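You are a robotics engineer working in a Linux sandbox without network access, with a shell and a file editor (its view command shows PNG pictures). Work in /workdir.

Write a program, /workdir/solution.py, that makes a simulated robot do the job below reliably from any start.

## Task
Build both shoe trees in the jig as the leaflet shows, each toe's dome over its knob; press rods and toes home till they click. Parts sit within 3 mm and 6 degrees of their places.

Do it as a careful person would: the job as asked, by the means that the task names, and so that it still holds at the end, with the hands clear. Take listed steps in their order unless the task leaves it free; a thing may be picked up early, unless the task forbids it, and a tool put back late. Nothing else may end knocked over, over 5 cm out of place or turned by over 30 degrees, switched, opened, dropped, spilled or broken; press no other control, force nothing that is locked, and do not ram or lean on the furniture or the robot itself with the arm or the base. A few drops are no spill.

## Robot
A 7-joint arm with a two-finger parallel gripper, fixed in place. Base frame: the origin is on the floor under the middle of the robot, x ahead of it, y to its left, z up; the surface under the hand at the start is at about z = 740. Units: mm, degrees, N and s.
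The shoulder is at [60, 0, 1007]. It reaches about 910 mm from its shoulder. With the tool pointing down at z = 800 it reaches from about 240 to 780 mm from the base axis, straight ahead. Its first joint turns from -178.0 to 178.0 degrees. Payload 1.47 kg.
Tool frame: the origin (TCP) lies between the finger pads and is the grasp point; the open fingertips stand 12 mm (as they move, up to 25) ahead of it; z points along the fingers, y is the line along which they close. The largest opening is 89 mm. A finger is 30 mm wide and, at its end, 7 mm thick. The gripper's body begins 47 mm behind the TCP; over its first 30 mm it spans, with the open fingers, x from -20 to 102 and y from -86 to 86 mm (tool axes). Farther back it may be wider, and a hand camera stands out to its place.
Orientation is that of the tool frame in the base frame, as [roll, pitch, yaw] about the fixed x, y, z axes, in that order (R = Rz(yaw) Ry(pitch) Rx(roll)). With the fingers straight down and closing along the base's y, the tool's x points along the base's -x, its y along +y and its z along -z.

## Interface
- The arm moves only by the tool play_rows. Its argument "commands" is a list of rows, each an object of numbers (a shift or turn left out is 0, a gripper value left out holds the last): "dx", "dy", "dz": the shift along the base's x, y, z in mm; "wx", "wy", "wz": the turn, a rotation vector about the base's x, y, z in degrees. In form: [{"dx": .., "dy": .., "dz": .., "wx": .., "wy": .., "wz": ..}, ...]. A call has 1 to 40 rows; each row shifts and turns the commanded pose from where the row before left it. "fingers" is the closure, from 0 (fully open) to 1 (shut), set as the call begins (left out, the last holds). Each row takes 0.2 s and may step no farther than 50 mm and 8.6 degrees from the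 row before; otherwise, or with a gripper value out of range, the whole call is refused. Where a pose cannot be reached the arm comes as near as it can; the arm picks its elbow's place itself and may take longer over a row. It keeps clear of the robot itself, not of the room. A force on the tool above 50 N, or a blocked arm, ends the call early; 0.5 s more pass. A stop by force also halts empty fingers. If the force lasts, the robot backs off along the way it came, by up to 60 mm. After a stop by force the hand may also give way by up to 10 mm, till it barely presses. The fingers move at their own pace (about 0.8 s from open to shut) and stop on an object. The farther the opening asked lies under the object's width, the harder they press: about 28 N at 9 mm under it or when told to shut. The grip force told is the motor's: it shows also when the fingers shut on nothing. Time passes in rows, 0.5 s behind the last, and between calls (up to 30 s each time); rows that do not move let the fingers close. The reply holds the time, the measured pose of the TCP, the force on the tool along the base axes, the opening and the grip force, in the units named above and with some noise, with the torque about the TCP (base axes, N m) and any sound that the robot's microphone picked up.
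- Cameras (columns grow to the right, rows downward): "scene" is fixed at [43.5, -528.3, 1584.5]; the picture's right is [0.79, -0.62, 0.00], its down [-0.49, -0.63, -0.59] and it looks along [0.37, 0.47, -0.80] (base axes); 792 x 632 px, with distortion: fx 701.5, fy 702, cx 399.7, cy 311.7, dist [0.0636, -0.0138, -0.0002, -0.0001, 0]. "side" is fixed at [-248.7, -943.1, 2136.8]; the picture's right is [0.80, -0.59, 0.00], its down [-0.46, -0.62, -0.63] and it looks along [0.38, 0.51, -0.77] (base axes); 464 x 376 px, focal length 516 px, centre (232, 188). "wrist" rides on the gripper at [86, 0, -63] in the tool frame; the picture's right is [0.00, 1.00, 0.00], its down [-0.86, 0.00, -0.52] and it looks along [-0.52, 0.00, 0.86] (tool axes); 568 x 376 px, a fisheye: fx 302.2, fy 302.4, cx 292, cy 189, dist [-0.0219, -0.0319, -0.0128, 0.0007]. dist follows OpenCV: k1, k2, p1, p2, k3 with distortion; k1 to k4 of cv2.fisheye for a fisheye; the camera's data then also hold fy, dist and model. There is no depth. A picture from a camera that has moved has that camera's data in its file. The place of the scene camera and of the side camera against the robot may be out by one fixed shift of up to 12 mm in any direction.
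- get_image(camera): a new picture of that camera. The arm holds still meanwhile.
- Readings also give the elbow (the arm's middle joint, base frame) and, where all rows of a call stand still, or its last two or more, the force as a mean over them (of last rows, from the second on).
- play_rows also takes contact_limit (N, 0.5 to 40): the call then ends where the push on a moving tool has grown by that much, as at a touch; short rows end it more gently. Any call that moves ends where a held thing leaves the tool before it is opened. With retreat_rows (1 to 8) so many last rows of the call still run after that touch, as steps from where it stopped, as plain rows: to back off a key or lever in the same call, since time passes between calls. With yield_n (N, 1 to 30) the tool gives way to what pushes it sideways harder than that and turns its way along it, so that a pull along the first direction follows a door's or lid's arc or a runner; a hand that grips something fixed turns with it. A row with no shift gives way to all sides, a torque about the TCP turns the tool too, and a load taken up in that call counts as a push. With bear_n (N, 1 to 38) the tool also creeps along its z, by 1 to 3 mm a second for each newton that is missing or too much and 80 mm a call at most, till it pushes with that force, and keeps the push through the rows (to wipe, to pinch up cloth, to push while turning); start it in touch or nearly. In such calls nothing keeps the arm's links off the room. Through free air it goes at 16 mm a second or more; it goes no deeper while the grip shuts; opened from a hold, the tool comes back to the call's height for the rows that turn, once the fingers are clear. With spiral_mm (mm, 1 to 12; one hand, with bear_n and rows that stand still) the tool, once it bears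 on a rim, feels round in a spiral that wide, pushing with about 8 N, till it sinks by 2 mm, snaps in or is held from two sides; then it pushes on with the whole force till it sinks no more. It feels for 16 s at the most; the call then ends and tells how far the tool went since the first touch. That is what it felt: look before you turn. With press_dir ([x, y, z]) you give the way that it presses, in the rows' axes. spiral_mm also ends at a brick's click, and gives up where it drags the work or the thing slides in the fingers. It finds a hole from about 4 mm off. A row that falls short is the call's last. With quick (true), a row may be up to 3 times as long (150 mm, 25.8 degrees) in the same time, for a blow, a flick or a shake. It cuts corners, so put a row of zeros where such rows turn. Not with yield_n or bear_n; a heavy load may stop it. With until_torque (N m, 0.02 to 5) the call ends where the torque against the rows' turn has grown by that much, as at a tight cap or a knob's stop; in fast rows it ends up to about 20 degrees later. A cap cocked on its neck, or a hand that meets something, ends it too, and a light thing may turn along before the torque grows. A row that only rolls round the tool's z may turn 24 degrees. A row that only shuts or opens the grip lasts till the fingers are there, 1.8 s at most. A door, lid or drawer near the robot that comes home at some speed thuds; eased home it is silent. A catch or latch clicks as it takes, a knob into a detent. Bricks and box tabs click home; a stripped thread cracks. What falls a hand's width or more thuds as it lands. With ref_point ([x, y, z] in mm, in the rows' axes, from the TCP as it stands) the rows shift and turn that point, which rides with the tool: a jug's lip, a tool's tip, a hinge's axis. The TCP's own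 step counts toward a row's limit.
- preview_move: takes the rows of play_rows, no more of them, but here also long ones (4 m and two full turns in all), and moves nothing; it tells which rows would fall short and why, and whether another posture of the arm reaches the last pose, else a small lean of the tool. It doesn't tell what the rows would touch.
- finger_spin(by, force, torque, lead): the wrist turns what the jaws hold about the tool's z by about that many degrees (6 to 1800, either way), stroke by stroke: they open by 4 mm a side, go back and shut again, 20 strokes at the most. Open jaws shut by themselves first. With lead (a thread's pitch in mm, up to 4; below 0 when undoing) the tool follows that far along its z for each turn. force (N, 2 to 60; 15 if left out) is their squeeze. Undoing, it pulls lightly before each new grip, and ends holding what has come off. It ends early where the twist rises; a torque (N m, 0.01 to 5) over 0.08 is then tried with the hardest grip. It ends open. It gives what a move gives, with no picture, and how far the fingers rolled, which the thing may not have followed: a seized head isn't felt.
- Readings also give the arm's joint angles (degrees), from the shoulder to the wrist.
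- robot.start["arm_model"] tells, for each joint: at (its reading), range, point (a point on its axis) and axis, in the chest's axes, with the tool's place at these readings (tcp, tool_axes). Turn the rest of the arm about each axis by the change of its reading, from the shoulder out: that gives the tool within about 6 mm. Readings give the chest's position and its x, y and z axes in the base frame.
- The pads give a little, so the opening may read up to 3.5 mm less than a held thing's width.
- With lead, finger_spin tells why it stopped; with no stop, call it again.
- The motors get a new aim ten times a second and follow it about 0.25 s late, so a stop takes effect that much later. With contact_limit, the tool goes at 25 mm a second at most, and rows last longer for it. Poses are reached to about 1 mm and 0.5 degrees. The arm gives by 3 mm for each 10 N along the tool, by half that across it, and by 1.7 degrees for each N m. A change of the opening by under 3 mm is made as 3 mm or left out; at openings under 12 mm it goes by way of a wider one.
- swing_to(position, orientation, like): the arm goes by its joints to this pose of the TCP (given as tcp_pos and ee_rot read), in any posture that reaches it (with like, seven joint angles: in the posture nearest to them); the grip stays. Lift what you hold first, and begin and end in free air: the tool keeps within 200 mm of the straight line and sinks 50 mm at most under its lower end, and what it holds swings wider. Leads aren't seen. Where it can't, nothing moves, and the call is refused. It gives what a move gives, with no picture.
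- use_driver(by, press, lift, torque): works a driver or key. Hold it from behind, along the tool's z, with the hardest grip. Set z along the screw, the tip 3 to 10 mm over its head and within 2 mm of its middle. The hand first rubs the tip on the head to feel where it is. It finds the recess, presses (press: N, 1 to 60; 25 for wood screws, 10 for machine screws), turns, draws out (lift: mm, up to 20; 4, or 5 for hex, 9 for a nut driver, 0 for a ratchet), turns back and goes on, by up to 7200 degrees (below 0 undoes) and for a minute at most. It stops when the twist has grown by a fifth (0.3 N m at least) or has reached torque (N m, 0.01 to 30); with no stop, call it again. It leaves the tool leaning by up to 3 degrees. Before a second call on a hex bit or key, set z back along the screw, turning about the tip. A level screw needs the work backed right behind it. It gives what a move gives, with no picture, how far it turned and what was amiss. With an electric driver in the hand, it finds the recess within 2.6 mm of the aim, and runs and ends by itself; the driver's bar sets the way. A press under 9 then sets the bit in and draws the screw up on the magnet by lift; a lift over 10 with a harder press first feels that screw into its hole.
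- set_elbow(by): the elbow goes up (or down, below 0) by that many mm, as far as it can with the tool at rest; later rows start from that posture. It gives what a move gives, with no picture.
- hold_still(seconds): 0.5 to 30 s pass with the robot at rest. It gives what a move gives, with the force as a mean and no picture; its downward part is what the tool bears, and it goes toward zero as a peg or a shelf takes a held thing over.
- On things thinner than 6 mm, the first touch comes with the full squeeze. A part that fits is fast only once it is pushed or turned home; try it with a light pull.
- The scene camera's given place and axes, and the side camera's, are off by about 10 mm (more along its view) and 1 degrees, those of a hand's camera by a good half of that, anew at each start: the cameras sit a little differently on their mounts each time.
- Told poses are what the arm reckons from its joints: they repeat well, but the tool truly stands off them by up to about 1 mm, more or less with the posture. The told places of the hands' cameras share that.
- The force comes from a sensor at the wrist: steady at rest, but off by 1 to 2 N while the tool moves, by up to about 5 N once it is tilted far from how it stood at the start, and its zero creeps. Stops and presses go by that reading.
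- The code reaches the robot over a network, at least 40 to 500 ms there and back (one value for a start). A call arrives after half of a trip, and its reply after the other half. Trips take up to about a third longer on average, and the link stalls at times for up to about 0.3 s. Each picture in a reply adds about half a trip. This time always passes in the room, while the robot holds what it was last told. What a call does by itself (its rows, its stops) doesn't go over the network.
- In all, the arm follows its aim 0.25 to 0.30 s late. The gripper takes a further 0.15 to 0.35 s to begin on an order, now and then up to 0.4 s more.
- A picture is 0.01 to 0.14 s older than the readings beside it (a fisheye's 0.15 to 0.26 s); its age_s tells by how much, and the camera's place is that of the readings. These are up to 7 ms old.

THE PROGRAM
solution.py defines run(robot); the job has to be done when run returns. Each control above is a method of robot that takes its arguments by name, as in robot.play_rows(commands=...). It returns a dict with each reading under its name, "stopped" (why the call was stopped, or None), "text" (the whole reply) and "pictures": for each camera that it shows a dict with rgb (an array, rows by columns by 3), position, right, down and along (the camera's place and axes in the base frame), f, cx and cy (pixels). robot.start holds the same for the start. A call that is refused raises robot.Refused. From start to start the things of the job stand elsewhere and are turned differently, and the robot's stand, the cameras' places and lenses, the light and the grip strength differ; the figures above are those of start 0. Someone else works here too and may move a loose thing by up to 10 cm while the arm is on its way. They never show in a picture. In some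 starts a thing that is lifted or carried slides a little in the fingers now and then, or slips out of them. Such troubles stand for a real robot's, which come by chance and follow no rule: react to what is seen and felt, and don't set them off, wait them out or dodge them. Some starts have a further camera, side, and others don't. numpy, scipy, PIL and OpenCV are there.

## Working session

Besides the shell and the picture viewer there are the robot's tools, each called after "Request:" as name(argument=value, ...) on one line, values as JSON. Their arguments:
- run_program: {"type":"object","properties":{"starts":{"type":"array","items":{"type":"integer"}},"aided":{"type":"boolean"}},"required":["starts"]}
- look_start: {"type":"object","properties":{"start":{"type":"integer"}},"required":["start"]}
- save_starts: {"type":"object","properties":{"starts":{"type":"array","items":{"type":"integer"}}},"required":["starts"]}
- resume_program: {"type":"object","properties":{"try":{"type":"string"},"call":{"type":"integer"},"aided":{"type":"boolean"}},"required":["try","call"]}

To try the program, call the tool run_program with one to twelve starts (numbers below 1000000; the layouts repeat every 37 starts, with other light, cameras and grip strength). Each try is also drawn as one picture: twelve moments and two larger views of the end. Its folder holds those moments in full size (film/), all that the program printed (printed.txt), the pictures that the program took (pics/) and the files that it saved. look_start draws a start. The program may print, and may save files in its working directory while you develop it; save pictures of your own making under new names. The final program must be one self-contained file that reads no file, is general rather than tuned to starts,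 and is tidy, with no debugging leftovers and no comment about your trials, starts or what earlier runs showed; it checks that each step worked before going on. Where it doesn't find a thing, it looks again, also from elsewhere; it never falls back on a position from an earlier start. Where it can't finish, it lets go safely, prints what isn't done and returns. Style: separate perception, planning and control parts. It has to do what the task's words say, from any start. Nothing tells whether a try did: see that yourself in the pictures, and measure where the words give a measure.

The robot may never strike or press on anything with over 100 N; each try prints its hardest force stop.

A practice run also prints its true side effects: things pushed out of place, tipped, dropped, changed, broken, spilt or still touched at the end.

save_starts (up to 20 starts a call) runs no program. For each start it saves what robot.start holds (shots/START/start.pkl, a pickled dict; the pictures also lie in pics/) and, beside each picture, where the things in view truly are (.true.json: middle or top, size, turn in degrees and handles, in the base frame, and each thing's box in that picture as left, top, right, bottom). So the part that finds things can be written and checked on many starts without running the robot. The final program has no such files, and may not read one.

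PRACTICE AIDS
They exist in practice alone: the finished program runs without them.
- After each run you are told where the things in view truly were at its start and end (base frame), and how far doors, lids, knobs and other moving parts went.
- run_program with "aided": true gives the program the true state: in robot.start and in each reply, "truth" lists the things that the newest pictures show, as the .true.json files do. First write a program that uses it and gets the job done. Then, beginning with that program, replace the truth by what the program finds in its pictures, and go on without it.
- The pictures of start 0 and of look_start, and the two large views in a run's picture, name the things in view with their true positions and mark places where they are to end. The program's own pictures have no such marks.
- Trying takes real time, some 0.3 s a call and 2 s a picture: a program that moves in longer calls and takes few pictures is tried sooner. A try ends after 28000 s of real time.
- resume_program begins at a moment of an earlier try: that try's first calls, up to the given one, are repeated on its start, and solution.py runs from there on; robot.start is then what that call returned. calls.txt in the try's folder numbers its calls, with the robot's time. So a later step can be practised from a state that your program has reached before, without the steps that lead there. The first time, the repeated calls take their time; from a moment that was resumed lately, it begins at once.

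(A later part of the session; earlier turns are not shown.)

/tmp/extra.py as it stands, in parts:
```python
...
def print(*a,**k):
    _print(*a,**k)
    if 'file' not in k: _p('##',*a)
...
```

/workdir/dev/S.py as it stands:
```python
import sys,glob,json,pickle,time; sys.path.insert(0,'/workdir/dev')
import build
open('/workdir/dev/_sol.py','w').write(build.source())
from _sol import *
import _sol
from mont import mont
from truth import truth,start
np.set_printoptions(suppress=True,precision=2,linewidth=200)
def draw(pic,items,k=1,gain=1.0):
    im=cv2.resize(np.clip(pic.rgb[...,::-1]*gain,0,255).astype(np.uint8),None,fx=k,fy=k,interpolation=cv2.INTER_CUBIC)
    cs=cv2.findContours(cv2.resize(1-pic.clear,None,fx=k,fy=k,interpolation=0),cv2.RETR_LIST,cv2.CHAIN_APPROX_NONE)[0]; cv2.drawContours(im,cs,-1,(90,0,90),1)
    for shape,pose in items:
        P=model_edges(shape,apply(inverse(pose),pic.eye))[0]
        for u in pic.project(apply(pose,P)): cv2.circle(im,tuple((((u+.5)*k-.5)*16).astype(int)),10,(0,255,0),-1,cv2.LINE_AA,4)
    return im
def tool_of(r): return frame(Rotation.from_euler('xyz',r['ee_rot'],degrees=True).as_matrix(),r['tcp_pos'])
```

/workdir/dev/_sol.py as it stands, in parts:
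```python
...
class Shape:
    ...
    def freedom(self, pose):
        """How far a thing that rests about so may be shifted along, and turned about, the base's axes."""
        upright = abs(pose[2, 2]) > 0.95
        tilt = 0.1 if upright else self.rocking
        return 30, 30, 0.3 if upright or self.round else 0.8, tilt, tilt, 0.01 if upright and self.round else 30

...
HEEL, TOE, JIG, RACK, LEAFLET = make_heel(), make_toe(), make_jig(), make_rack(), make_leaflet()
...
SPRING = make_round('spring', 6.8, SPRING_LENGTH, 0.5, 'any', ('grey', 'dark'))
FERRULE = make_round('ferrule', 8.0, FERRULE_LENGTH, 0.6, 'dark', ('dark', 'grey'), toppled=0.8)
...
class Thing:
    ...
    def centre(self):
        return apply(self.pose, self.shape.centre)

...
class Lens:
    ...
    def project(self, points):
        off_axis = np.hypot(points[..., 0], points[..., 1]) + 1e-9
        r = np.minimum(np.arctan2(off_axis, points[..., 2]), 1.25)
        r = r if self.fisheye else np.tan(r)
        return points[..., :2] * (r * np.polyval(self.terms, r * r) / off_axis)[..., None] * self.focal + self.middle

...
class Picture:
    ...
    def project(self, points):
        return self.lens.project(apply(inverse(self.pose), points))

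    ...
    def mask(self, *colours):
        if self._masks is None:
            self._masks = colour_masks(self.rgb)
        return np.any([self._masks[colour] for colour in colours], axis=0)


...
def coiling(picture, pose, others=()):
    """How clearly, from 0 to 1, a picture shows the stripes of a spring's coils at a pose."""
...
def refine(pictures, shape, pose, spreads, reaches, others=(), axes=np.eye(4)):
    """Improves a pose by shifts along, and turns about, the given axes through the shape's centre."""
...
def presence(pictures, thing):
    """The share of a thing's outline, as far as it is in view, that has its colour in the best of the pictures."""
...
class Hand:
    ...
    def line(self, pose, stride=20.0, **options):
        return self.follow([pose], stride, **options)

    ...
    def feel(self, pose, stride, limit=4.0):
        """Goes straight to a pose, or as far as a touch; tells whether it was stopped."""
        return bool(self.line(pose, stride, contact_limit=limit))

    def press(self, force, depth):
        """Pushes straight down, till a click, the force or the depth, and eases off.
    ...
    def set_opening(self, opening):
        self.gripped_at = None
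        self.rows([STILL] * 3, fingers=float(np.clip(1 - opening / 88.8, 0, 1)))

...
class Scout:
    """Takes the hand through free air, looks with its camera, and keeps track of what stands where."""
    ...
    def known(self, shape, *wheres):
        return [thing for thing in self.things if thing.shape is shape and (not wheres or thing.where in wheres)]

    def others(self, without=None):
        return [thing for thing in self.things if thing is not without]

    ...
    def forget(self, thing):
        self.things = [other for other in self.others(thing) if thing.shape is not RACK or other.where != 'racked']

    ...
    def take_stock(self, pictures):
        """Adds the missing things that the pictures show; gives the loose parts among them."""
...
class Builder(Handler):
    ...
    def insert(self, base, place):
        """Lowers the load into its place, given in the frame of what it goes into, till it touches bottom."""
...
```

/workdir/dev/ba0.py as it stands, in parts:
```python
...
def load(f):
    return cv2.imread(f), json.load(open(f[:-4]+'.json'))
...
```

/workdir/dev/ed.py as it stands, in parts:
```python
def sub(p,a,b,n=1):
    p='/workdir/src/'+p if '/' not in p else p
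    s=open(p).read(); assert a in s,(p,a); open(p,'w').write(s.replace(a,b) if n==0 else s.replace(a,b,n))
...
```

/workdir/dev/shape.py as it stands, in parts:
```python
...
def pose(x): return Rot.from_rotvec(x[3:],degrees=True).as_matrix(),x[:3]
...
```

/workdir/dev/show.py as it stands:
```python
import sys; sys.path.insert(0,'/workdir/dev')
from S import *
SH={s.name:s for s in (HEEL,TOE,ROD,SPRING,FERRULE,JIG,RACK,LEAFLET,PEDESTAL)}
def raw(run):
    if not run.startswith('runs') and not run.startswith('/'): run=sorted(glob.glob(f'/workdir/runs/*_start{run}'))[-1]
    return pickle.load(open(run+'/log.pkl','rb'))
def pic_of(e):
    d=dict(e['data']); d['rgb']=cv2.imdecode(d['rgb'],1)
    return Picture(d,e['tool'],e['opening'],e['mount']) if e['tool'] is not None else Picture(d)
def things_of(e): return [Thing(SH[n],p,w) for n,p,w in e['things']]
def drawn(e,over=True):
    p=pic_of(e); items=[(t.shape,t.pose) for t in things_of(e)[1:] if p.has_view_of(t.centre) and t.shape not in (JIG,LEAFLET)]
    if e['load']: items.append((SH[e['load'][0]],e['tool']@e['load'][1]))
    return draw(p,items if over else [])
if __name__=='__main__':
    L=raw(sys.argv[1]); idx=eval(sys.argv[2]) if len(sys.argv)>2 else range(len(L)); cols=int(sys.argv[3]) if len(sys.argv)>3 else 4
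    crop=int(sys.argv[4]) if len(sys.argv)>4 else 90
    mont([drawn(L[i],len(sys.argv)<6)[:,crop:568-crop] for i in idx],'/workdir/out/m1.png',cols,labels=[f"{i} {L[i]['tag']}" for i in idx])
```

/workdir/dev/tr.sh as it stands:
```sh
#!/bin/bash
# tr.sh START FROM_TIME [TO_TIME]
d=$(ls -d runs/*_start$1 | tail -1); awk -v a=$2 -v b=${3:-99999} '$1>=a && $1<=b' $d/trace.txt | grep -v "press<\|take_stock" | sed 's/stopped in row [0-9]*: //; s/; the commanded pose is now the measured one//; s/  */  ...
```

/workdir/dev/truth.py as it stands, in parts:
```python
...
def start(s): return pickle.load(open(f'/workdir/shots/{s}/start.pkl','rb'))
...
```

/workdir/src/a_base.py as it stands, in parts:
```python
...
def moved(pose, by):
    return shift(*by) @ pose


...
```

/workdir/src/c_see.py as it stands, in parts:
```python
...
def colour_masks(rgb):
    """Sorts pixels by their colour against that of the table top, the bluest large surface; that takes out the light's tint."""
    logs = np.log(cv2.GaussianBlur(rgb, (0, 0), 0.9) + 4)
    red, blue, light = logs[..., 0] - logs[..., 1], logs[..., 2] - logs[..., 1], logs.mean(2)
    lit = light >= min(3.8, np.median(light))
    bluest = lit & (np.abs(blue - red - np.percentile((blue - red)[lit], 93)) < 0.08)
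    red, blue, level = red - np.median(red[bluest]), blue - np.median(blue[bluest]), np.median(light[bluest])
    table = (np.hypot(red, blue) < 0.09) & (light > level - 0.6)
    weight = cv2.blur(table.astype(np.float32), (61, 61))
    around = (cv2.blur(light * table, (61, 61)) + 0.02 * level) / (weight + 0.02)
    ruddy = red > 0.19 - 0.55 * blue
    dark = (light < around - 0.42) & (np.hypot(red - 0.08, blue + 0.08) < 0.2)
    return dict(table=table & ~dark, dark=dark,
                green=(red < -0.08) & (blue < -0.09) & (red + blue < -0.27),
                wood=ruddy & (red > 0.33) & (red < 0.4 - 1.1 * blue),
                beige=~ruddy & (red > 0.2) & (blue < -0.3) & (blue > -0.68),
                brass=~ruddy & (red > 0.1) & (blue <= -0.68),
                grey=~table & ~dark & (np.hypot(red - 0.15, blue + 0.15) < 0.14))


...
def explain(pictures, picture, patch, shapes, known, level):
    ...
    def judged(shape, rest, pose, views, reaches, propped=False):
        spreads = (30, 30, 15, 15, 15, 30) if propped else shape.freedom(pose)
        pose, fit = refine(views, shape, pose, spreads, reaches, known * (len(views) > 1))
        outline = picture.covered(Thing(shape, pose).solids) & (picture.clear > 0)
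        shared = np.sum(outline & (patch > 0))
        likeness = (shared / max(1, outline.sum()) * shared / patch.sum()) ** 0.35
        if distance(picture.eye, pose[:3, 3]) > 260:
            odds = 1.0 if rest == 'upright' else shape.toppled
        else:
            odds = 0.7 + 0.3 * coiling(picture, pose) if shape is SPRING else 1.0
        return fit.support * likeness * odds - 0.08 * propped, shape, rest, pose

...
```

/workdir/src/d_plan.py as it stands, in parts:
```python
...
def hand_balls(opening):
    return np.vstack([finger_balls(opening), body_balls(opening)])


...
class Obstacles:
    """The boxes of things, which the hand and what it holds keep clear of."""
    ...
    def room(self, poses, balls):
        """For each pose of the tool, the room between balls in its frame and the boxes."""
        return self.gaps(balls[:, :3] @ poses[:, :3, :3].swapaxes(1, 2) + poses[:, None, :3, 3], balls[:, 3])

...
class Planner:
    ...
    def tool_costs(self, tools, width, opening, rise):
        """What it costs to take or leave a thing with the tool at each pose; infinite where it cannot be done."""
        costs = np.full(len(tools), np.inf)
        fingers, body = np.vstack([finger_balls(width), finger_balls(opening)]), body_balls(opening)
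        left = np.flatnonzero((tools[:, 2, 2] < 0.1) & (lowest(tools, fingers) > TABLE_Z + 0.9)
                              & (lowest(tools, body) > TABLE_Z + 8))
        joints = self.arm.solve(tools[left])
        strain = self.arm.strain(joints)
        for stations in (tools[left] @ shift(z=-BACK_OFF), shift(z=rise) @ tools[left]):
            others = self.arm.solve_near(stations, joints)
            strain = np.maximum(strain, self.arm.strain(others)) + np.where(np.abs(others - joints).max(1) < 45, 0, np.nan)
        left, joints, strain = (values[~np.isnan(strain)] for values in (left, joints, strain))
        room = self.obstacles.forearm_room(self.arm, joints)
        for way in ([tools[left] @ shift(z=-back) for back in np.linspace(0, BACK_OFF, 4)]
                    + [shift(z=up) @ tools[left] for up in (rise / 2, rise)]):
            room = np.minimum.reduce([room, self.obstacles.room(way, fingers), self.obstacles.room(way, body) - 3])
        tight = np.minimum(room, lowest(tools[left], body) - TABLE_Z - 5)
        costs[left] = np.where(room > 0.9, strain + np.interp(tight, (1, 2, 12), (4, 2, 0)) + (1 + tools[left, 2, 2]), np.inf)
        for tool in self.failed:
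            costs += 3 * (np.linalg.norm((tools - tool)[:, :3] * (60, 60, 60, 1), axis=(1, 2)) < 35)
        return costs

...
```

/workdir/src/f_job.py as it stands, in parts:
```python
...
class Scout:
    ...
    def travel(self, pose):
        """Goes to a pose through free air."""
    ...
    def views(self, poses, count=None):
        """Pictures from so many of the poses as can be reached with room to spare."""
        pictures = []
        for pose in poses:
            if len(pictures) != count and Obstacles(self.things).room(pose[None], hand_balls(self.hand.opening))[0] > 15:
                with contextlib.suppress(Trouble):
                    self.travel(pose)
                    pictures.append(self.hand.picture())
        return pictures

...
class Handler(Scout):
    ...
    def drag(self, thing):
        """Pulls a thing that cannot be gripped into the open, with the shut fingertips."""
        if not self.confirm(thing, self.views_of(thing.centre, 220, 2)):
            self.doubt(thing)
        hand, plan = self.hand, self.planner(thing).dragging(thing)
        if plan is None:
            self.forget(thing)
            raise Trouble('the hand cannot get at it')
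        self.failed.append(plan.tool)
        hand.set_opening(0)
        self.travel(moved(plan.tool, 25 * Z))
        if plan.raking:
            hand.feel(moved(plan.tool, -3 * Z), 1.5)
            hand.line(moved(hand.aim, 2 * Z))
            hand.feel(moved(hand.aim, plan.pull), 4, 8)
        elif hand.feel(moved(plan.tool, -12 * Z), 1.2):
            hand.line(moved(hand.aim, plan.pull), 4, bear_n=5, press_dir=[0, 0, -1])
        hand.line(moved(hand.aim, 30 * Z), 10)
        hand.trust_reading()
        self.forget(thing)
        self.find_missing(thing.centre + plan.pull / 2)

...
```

View /workdir/out/m1.png

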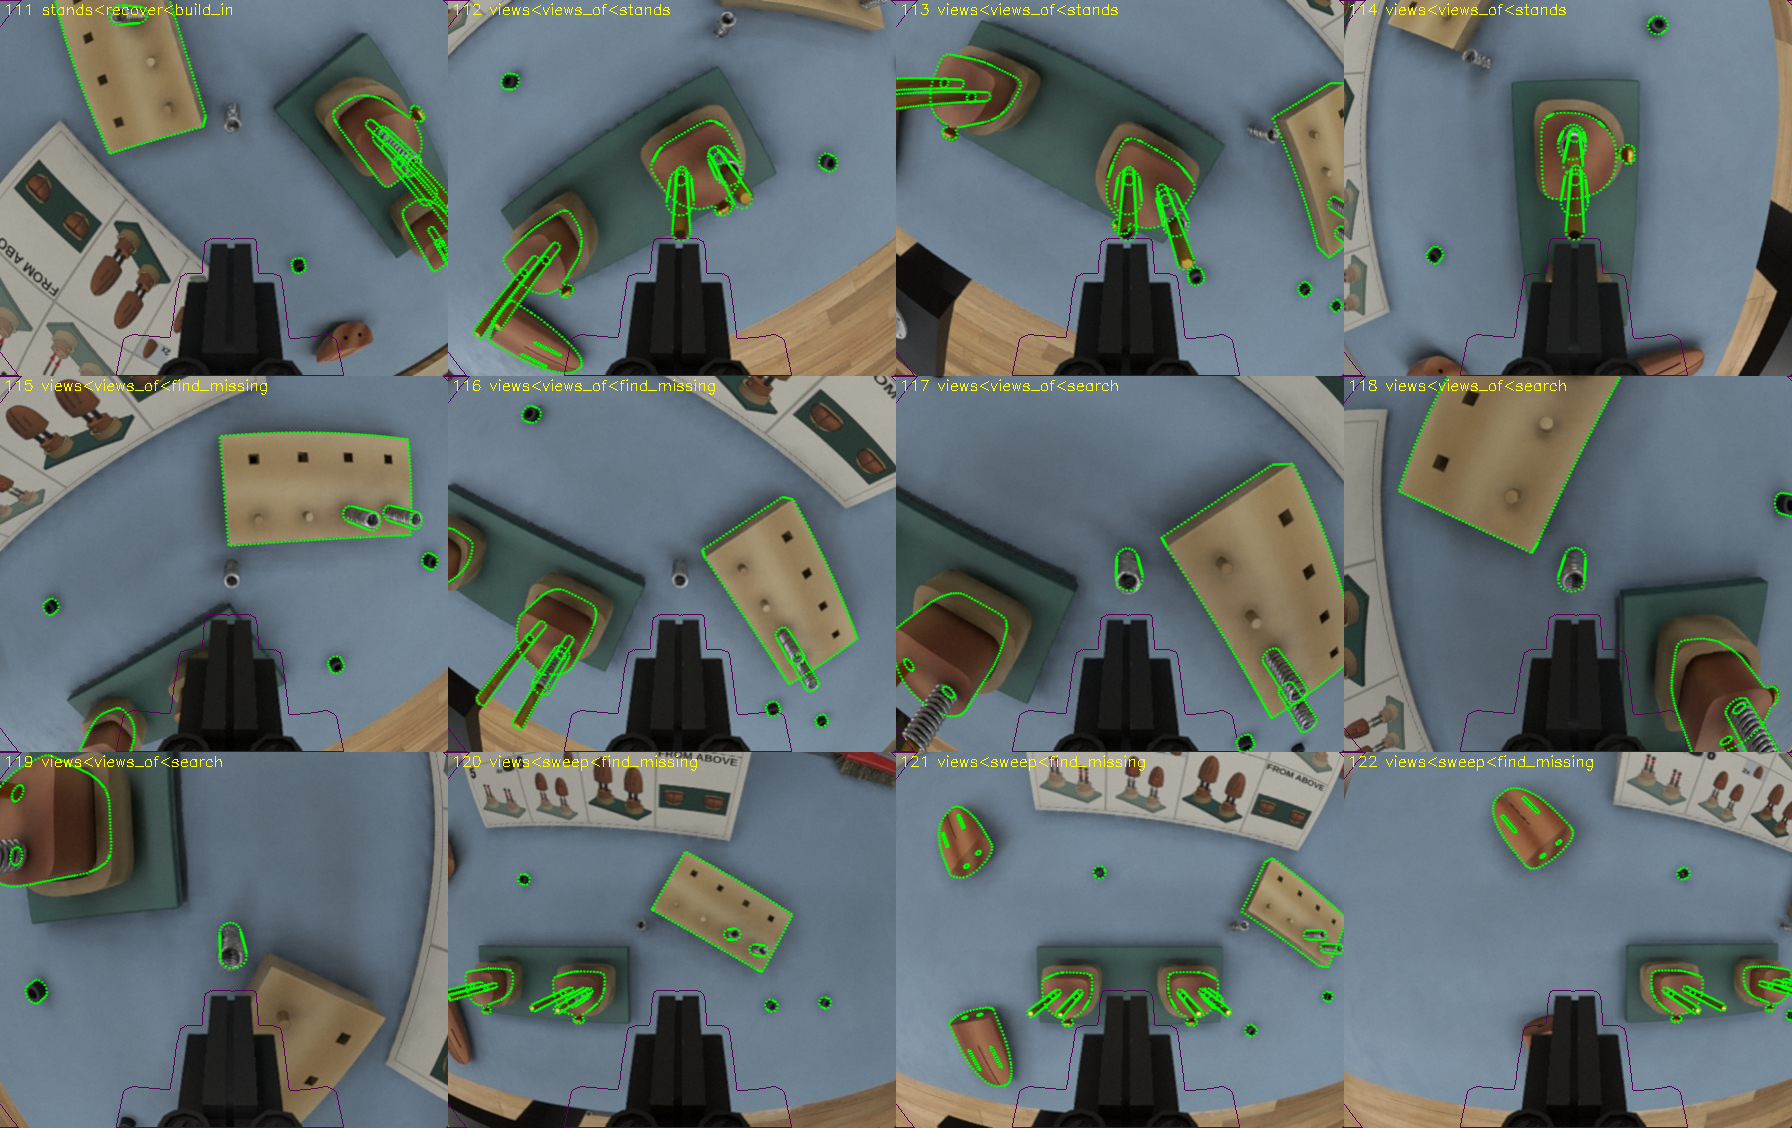

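```bash
cd /workdir && cat > /tmp/t1.py <<'E'
import sys; sys.path.insert(0,'/workdir/dev')
from show import *
import _sol
st=pickle.load(open(sorted(glob.glob('/workdir/shots/*/start.pkl'))[0],'rb'))
class R: start=st
oe=_sol.explain
def ex(*a):
    r=oe(*a); print('  explain',r[0].shape.name,r[0].centre,r[0].pose[2,:3].round(1),round(r[1],2),'patch',a[2].sum()); return r
_sol.explain=ex
L=raw('62'); e=L[117]; w=Scout(R); w.things=things_of(e); w.table=e['table']; w.jig=w.known(JIG)[0]
th=w.things[-1]; print(th.shape.name,th.centre); P=[pic_of(L[i]) for i in (117,118,119)]
print(refine(P,th.shape,th.pose,th.shape.freedom(th.pose),(8,4,2),w.others(th))[1], [coiling(p,th.pose) for p in P], presence(P,th))
w.forget(th); print(w.take_stock(P))
ims=[]
for p in P:
    m=p.mask('grey','dark'); im=p.rgb[...,::-1].astype(np.uint8).copy(); im2=im.copy(); im2[m]=(0,0,255); ims+= [cv2.resize(np.hstack([im[150:230,250:330],im2[150:230,250:330]]),None,fx=3,fy=3)]
L=raw('60')
for g in ((66,67),range(68,73),range(73,78),range(78,83)):
    e=L[g[0]+1]; w=Scout(R); w.things=things_of(e); w.table=e['table']; w.jig=w.known(JIG)[0]
    P=[pic_of(L[i]) for i in g]; print(g,[ (t.centre.round(),t.pose[2,2].round(1)) for t in w.known(FERRULE)]); print(w.take_stock(P))
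p=pic_of(L[69]); m=p.mask('brass'); im=p.rgb[...,::-1].astype(np.uint8).copy(); im2=im.copy(); im2[m]=(0,0,255); ims+= [cv2.resize(np.hstack([im[240:320,120:200],im2[240:320,120:200]]),None,fx=3,fy=3)]
print([ (t['name'],t['centre'],t.get('tilt')) for t in L[69]['truth'] if 'ferr' in t['name'] or 'rod' in t['name']])
cv2.imwrite('out/m1.png',np.vstack(ims))
E
python3 /tmp/t1.py
```

```text
spring [ 583.13 -351.06  757.76]
Fit(values=array([-0.65,  0.01,  0.04, -0.02, -0.03, -0.  , -0.34]), support=np.float64(0.6816368077619415), edges=121, sought=186) [np.float64(0.013202276494767943), np.float64(0.2150423543320762), np.float64(0.1393988033135732)] 0.8143040750760561
  explain spring [ 582.93 -350.77  762.3 ] [-0.  0.  1.] 0.46 patch 934
  explain spring [ 582.52 -350.92  762.24] [0. 0. 1.] 0.54 patch 822
  explain spring [ 582.67 -350.78  762.28] [-0. -0.  1.] 0.52 patch 926
  explain spring [556.93 -98.05 746.8 ] [0. 1. 0.] 0.06 patch 407
  explain spring [ 279.82 -353.5   746.8 ] [-0.  1.  0.] 0.18 patch 460
  explain spring [ 650.8  -472.68  774.44] [-0.  1. -0.] 0.04 patch 1118
  explain spring [ 572.45 -353.77  774.45] [0. 1. 0.] 0.25 patch 934
  explain spring [ 584.44 -340.24  774.4 ] [-0.  1.  0.] 0.22 patch 822
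  explain spring [ 626.12 -367.51  774.44] [-0.  1.  0.] 0.03 patch 1733
  explain spring [ 595.97 -376.31  774.44] [ 0.  1. -0.] 0.02 patch 834
  explain spring [ 565.07 -235.39  762.78] [-0.  1.  0.] 0.17 patch 1422
  explain spring [ 536.75 -241.51  778.46] [-0. -0.  1.] 0.16 patch 548
  explain spring [ 559.01 -121.31  762.78] [ 0.  1. -0.] 0.06 patch 1817
  explain spring [ 535.19 -247.23  762.78] [ 0.  1. -0.] 0.14 patch 508
  explain spring [ 533.32 -243.03  762.77] [-0.  1. -0.] 0.1 patch 719
  explain spring [ 464.08 -169.06  762.78] [0. 1. 0.] 0.3 patch 483
[]
(66, 67) [(array([653., 244., 746.]), np.float64(1.0)), (array([338., 126., 746.]), np.float64(1.0)), (array([613., -55., 746.]), np.float64(1.0)), (array([371., 190., 746.]), np.float64(1.0))]
[]
range(68, 73) [(array([653., 244., 746.]), np.float64(1.0)), (array([338., 126., 746.]), np.float64(1.0)), (array([613., -55., 746.]), np.float64(1.0)), (array([371., 190., 746.]), np.float64(1.0))]
[]
range(73, 78) [(array([652., 244., 746.]), np.float64(1.0)), (array([338., 126., 746.]), np.float64(1.0)), (array([612., -54., 746.]), np.float64(1.0)), (array([362., 180., 746.]), np.float64(1.0))]
  explain rod [394.18 177.66 743.53] [ 0.  1. -0.] 0.38 patch 105
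[]
range(78, 83) [(array([653., 244., 746.]), np.float64(1.0)), (array([338., 125., 746.]), np.float64(1.0)), (array([613., -55., 746.]), np.float64(1.0)), (array([363., 179., 746.]), np.float64(1.0))]
[]
[('spring ferrule', [338.0, 125.0, 746.0], 0), ('spring ferrule', [653.0, 244.0, 746.0], 0), ('spring ferrule', [363.0, 179.0, 746.0], 0), ('spring ferrule', [612.0, -55.0, 746.0], 0), ('brass rod', [503.0, 204.0, 855.0], 0), ('brass rod', [523.0, 185.0, 855.0], 0), ('brass rod', [366.0, 198.0, 744.0], 90), ('brass rod', [416.0, 291.0, 855.0], 0)]
```

View /workdir/out/m1.png

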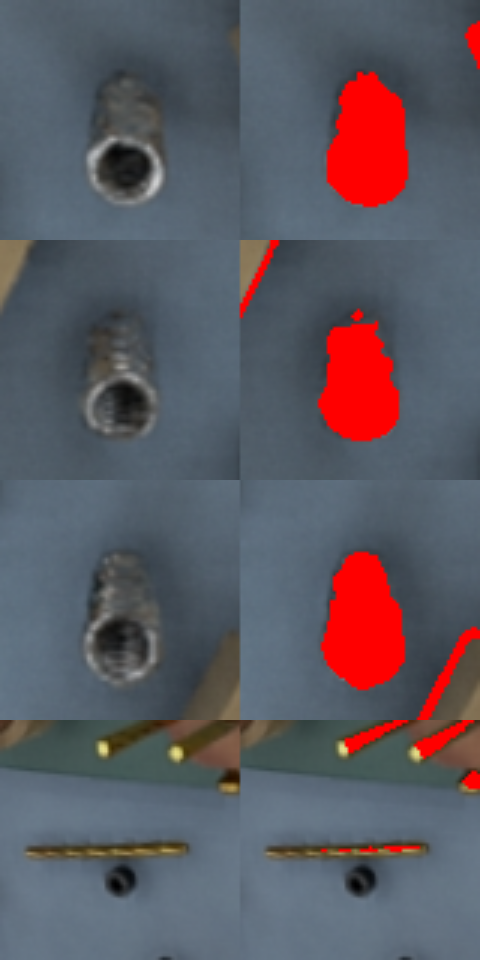

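```bash
cd /workdir && cat > /tmp/t2.py <<'E'
import sys; sys.path.insert(0,'/workdir/dev')
from show import *
L=raw('60'); ims=[]
for i in (63,65,66,69,70,74,75,79,80):
    p=pic_of(L[i]); c=p.project(np.array([366,198,743.5])).round().astype(int)
    if not (60<c[0]<508 and 50<c[1]<326): continue
    im=p.rgb[...,::-1].astype(np.uint8).copy(); im2=im.copy()
    for k,col in dict(brass=(0,0,255),beige=(0,255,255),grey=(0,255,0),dark=(255,0,0),wood=(255,0,255)).items(): im2[p.mask(k)]=col
    s=np.s_[c[1]-50:c[1]+50,c[0]-60:c[0]+60]; ims.append(cv2.resize(np.vstack([im[s],im2[s]]),None,fx=2.2,fy=2.2,interpolation=0))
cv2.imwrite('out/m1.png',np.hstack(ims))
E
python3 /tmp/t2.py
```

```text
(no output)
```

View /workdir/out/m1.png

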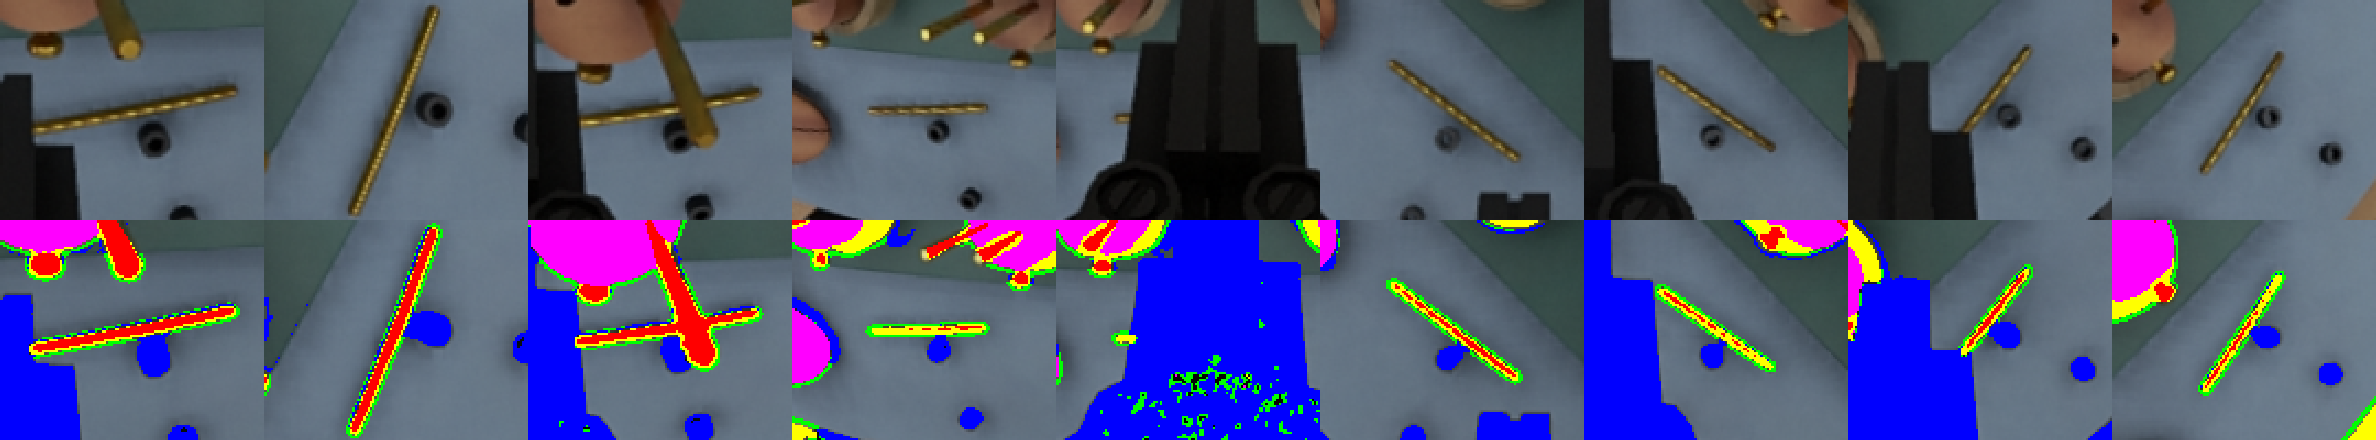

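```bash
cd /workdir && W=230 dev/tr.sh 63 765 800 | grep -v explain; echo; grep -n "drag" runs/023_start58/trace.txt | cut -c1-260 | head; grep -n "bear_n" runs/024_start63/calls.txt | cut -c1-400 | head -5
```

```text
770 #113 confirm<search rack [ 0.7 -0.1 -0. 0. -0. -0. -0. ] 0.99 82
770 #113 confirm<search toe [ 0.9 -0.4 0. 0.8 -0.7 0.6 0. ] 0.99 166
770 #113 confirm<search toe [ 0.1 0.1 0.8 -0.1 0.5 -0.4 -0.1] 0.98 401
774 LANDED ferrule [ 170.1 -213.8 6. ] tilt 90 found pics 108 115
774 drag ferrule [420.7 731.1 746. ]
776 #115 confirm<drag ferrule [ 0.7 0.7 -0. -0. -0. -0. -0.1] 0.73 26
776 #115 confirm<drag ferrule [ 0.8 0.8 -0. -0. -0. -0. -0.1] 0.77 26
780 set_opening<drag [399.5 686.9 863.8] F [ 0.6 0.6 -1.5] w 0.0 
787 feel<drag [415. 732.5 781.7] F [ 0.3 1. -0.3] w 0.0 TOUCH 
795 drag<fetch [341.8 641.5 767.1] F [ 0. 0.8 -0.9] w 0.0 the arm was blocked (hand on something outside) [115. 69. -53. 92. -3. 19. 82.]
797 swing False [106. 60. -42. 89. -24. 26. 95.]

423:1022 drag ferrule [255.7 342.1 747.7]
424:1032   #153 confirm<drag ferrule [-1.1  0.3 -0.  -0.   0.  -0.3 -0.4] 1.0 54
425:1035    set_opening<drag [258.7 337.6 874.8] F [-0.6 -0.1  0.9] w 0.0   
426:1048    feel<drag [254.2 307.2 764.2] F [-1.4  0.   1.2] w 0.0 stopped in row 20: TOUCH  
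431:1078 drag ferrule [255.4 390.4 747.6]
432:1086   #160 confirm<drag ferrule [ 0.1 -0.  -0.1 -0.   0.  -0.5 -0.4] 0.99 54
433:1088    set_opening<drag [258.5 386.  875.3] F [-1.   0.1  0.8] w 0.0   
434:1097    feel<drag [260.2 390.6 779.1] F [-1.3  0.2  1.4] w 0.0 stopped in row 24: TOUCH  
439:1120 drag ferrule [216.2 393.  747.8]
440:1129   #167 confirm<drag ferrule [-0.1  0.1 -0.1 -0.   0.   0.1 -0.4] 1.0 54
```

```bash
cd /workdir && W=230 dev/tr.sh 58 1020 1180 | grep -v explain | head -50; grep -n "force\b\|N " runs/023_start58/trace.txt | grep -v TOUCH | cut -c1-240 | head; cat runs/023_start58/printed.txt | tail -12; grep -n "blocked\|above 50\|too high" runs/02[34]_start*/trace.txt | cut -c1-250
```

```text
1022 #151 confirm<is_seen ferrule [ 0.1 0.3 -0.2 0. -0. 0. -0.3] 0.97 29
1022 drag ferrule [255.7 342.1 747.7]
1032 #153 confirm<drag ferrule [-1.1 0.3 -0. -0. 0. -0.3 -0.4] 1.0 54
1035 set_opening<drag [258.7 337.6 874.8] F [-0.6 -0.1 0.9] w 0.0 
1048 feel<drag [254.2 307.2 764.2] F [-1.4 0. 1.2] w 0.0 TOUCH 
1065 #155 confirm<search toe [ 0.3 -0. -0.1 0.2 -0.1 -0.1 0. ] 0.97 158
1065 #155 confirm<search toe [-0. 0.3 0.2 -0. 0.1 -0.1 -0.1] 0.97 156
1078 drag ferrule [255.4 390.4 747.6]
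1086 #160 confirm<drag ferrule [ 0.1 -0. -0.1 -0. 0. -0.5 -0.4] 0.99 54
1088 set_opening<drag [258.5 386. 875.3] F [-1. 0.1 0.8] w 0.0 
1097 feel<drag [260.2 390.6 779.1] F [-1.3 0.2 1.4] w 0.0 TOUCH 
1108 #162 confirm<search toe [ 0.4 0.1 -0. 0.1 0. -0.2 0.1] 0.95 152
1108 #162 confirm<search toe [ 0.3 -0.5 0.5 0.1 0.5 -0.1 -0.2] 1.0 269
1120 drag ferrule [216.2 393. 747.8]
1129 #167 confirm<drag ferrule [-0.1 0.1 -0.1 -0. 0. 0.1 -0.4] 1.0 54
1131 set_opening<drag [219.3 388.5 875. ] F [-0.9 0.1 0.9] w 0.0 
1143 feel<drag [215.2 358.5 764.1] F [-1.4 0.3 1.2] w 0.0 TOUCH 
1159 #169 confirm<search toe [-1.5 -0.3 0.5 0.4 0.3 -0.1 0. ] 0.98 304
1159 #169 confirm<search toe [-0.4 -0. -0.2 0.1 0.5 -0. -0.2] 0.99 319
1170 drag ferrule [217.3 442.3 747.7]
1178 #174 confirm<drag ferrule [ 0.1 -0.1 -0.1 -0. 0. -0.7 -0.4] 0.99 54
486:1374    drag<fetch [187.4 445.1 779. ] F [-1.4  0.7  0.8] w 0.0 stopped in row 14: the force on the tool passed its limit at 50 N (the readings are from after the stop); the commanded pose is now the measured one  
Trouble with a rod: it slipped in the fingers.
Trouble with a rod: it was not between the fingers.
Trouble with a spring: it slipped in the fingers.
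Trouble with a spring: it slipped in the fingers.
Trouble with a ferrule: it slipped in the fingers.
Trouble with a ferrule: it slipped in the fingers.
Trouble with a ferrule: it was not between the fingers.
Trouble with a ferrule: it was not between the fingers.
Trouble with a ferrule: it was not between the fingers.
Trouble with a ferrule: no fit grip was reached.
Both shoe trees are built.
runs/024_start63/trace.txt:331:795    drag<fetch [341.8 641.5 767.1] F [ 0.   0.8 -0.9] w 0.0 stopped in row 1: the arm was blocked (hand on something outside); the commanded pose is now the measured one  [115.  69. -53.  92.  -3.  19.  82.]
```

```bash
cd /workdir && cat dev/ed.py && grep -c "^[0-9]* drag" runs/01[5-9]*/trace.txt runs/02*/trace.txt | grep -v ":0"; python3 - <<'E'
import sys; sys.path.insert(0,'dev')
from ed import *
sub('src/c_see.py','''    return dict(table=table & ~dark, dark=dark,
                green=(red < -0.08) & (blue < -0.09) & (red + blue < -0.27),
                wood=ruddy & (red > 0.33) & (red < 0.4 - 1.1 * blue),
                beige=~ruddy & (red > 0.2) & (blue < -0.3) & (blue > -0.68),
                brass=~ruddy & (red > 0.1) & (blue <= -0.68),
''','''    warm = (red > 0.2) & (blue < -0.3)
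    streaks = warm & (cv2.morphologyEx(warm.astype(np.uint8), cv2.MORPH_OPEN, np.ones((7, 7), np.uint8)) == 0)
    return dict(table=table & ~dark, dark=dark,
                green=(red < -0.08) & (blue < -0.09) & (red + blue < -0.27),
                wood=ruddy & (red > 0.33) & (red < 0.4 - 1.1 * blue),
                beige=~ruddy & warm & (blue > -0.68),
                brass=~ruddy & (red > 0.1) & ((blue <= -0.68) | streaks),        # blur pales a thin rod
''')
sub('src/c_see.py',"odds = 0.7 + 0.3 * coiling(picture, pose) if shape is SPRING else 1.0","odds = 0.7 + 0.3 * coiling(picture, pose) if shape is SPRING and rest != 'upright' else 1.0")
sub('src/d_plan.py',"""            costs += 3 * (np.linalg.norm((tools - tool)[:, :3] * (60, 60, 60, 1), axis=(1, 2)) < 35)
""","""            turned_alike = np.abs((tools * tool)[:, :3, 1:3].sum(1)).min(1) > 0.88
            costs += 3 * (turned_alike & (np.linalg.norm((tools - tool)[:, :3, 3], axis=1) < 25))
""")
sub('src/f_job.py',"""            if len(pictures) != count and Obstacles(self.things).room(pose[None], hand_balls(self.hand.opening))[0] > 15:
                with contextlib.suppress(Trouble):
                    self.travel(pose)
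""","""            if len(pictures) != count and Obstacles(self.things).room(pose[None], hand_balls(WIDE_OPEN))[0] > 15:
                with contextlib.suppress(Trouble):
                    self.travel(pose)
                    if self.hand.opening < WIDE_OPEN - 10:
                        self.hand.set_opening(WIDE_OPEN)
""")
sub('src/f_job.py',"""        elif hand.feel(moved(plan.tool, -12 * Z), 1.2):
            hand.line(moved(hand.aim, plan.pull), 4, bear_n=5, press_dir=[0, 0, -1])
""","""        elif hand.feel(moved(plan.tool, -12 * Z), 1.2):
            hand.press(6, 4, ease_off=False)
            hand.feel(moved(hand.aim, plan.pull), 4, 15)
""")
E
grep -n "88\.8" src/*.py | cut -c1-110; cat src/a_base.py | head -30
```

```text
def sub(p,a,b,n=1):
    p='/workdir/src/'+p if '/' not in p else p
    s=open(p).read(); assert a in s,(p,a); open(p,'w').write(s.replace(a,b) if n==0 else s.replace(a,b,n))
def between(p,a,b,new):
    p='/workdir/src/'+p if '/' not in p else p
    s=open(p).read(); i=s.index(a); j=s.index(b,i) if b else len(s); open(p,'w').write(s[:i]+new+s[j:])
runs/017_start1/trace.txt:1
runs/018_start1/trace.txt:2
runs/018_start22/trace.txt:2
runs/019_start1/trace.txt:1
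runs/019_start22/trace.txt:1
runs/020_start45/trace.txt:1
runs/022_start43/trace.txt:28
runs/022_start52/trace.txt:1
runs/022_start53/trace.txt:189
runs/022_start54/trace.txt:65
runs/023_start56/trace.txt:11
runs/023_start57/trace.txt:24
runs/023_start58/trace.txt:10
runs/024_start62/trace.txt:2
runs/024_start63/trace.txt:1
src/d_plan.py:293:    for grip in grips_at((0, 0, 0), 0, all_round, HEEL_HEIGHT, 88.8, 5, cost=2.0, fits=False
src/d_plan.py:296:    toe = (grips_at((0, -8, 76), 0, slight, 74, 88.8, 10)
src/d_plan.py:297:           + grips_at((0, -7, 60), 0, strong, 76, 88.8, 10)
src/d_plan.py:299:           + grips_at((0, -7, 55), 0, range(-180, 180, 10), 77, 88.8, 10, cost=0.5, fits=Fal
src/d_plan.py:300:           + grips_at((0, -5, 55), 0, either_side(40, 50, 60, 70), 77, 88.8, 7, cost=1.5, as
src/d_plan.py:303:        rolled = grips_at((0, -7, 35), roll, either_side(*range(45, 136, 15)), 77, 88.8, 9 +
src/e_control.py:106:        self.rows([STILL] * 3, fingers=float(np.clip(1 - opening / 88.8, 0, 1)))
src/f_job.py:528:                return self.hand.set_opening(88.8)
"""Builds a pair of shoe trees in their jig: heels, rods, springs, ferrules, toes.

Lengths are in mm, angles in degrees, forces in N. A pose is a 4 x 4 matrix in the base frame.
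The parts of this file: geometry, the things' shapes, perception, planning, control, and last the job.
"""
import contextlib
import functools
import itertools
from dataclasses import dataclass, field

import cv2
import numpy as np
from scipy.ndimage import gaussian_filter1d
from scipy.spatial import ConvexHull
from scipy.spatial.transform import Rotation

# ======================================================================================
# Geometry
# ======================================================================================

X, Y, Z = np.eye(3)


def unit(v):
    v = np.asarray(v, float)
    return v / (np.linalg.norm(v, axis=-1, keepdims=True) + 1e-12)


def wrap(angle):
    return (angle + 180.0) % 360.0 - 180.0
```

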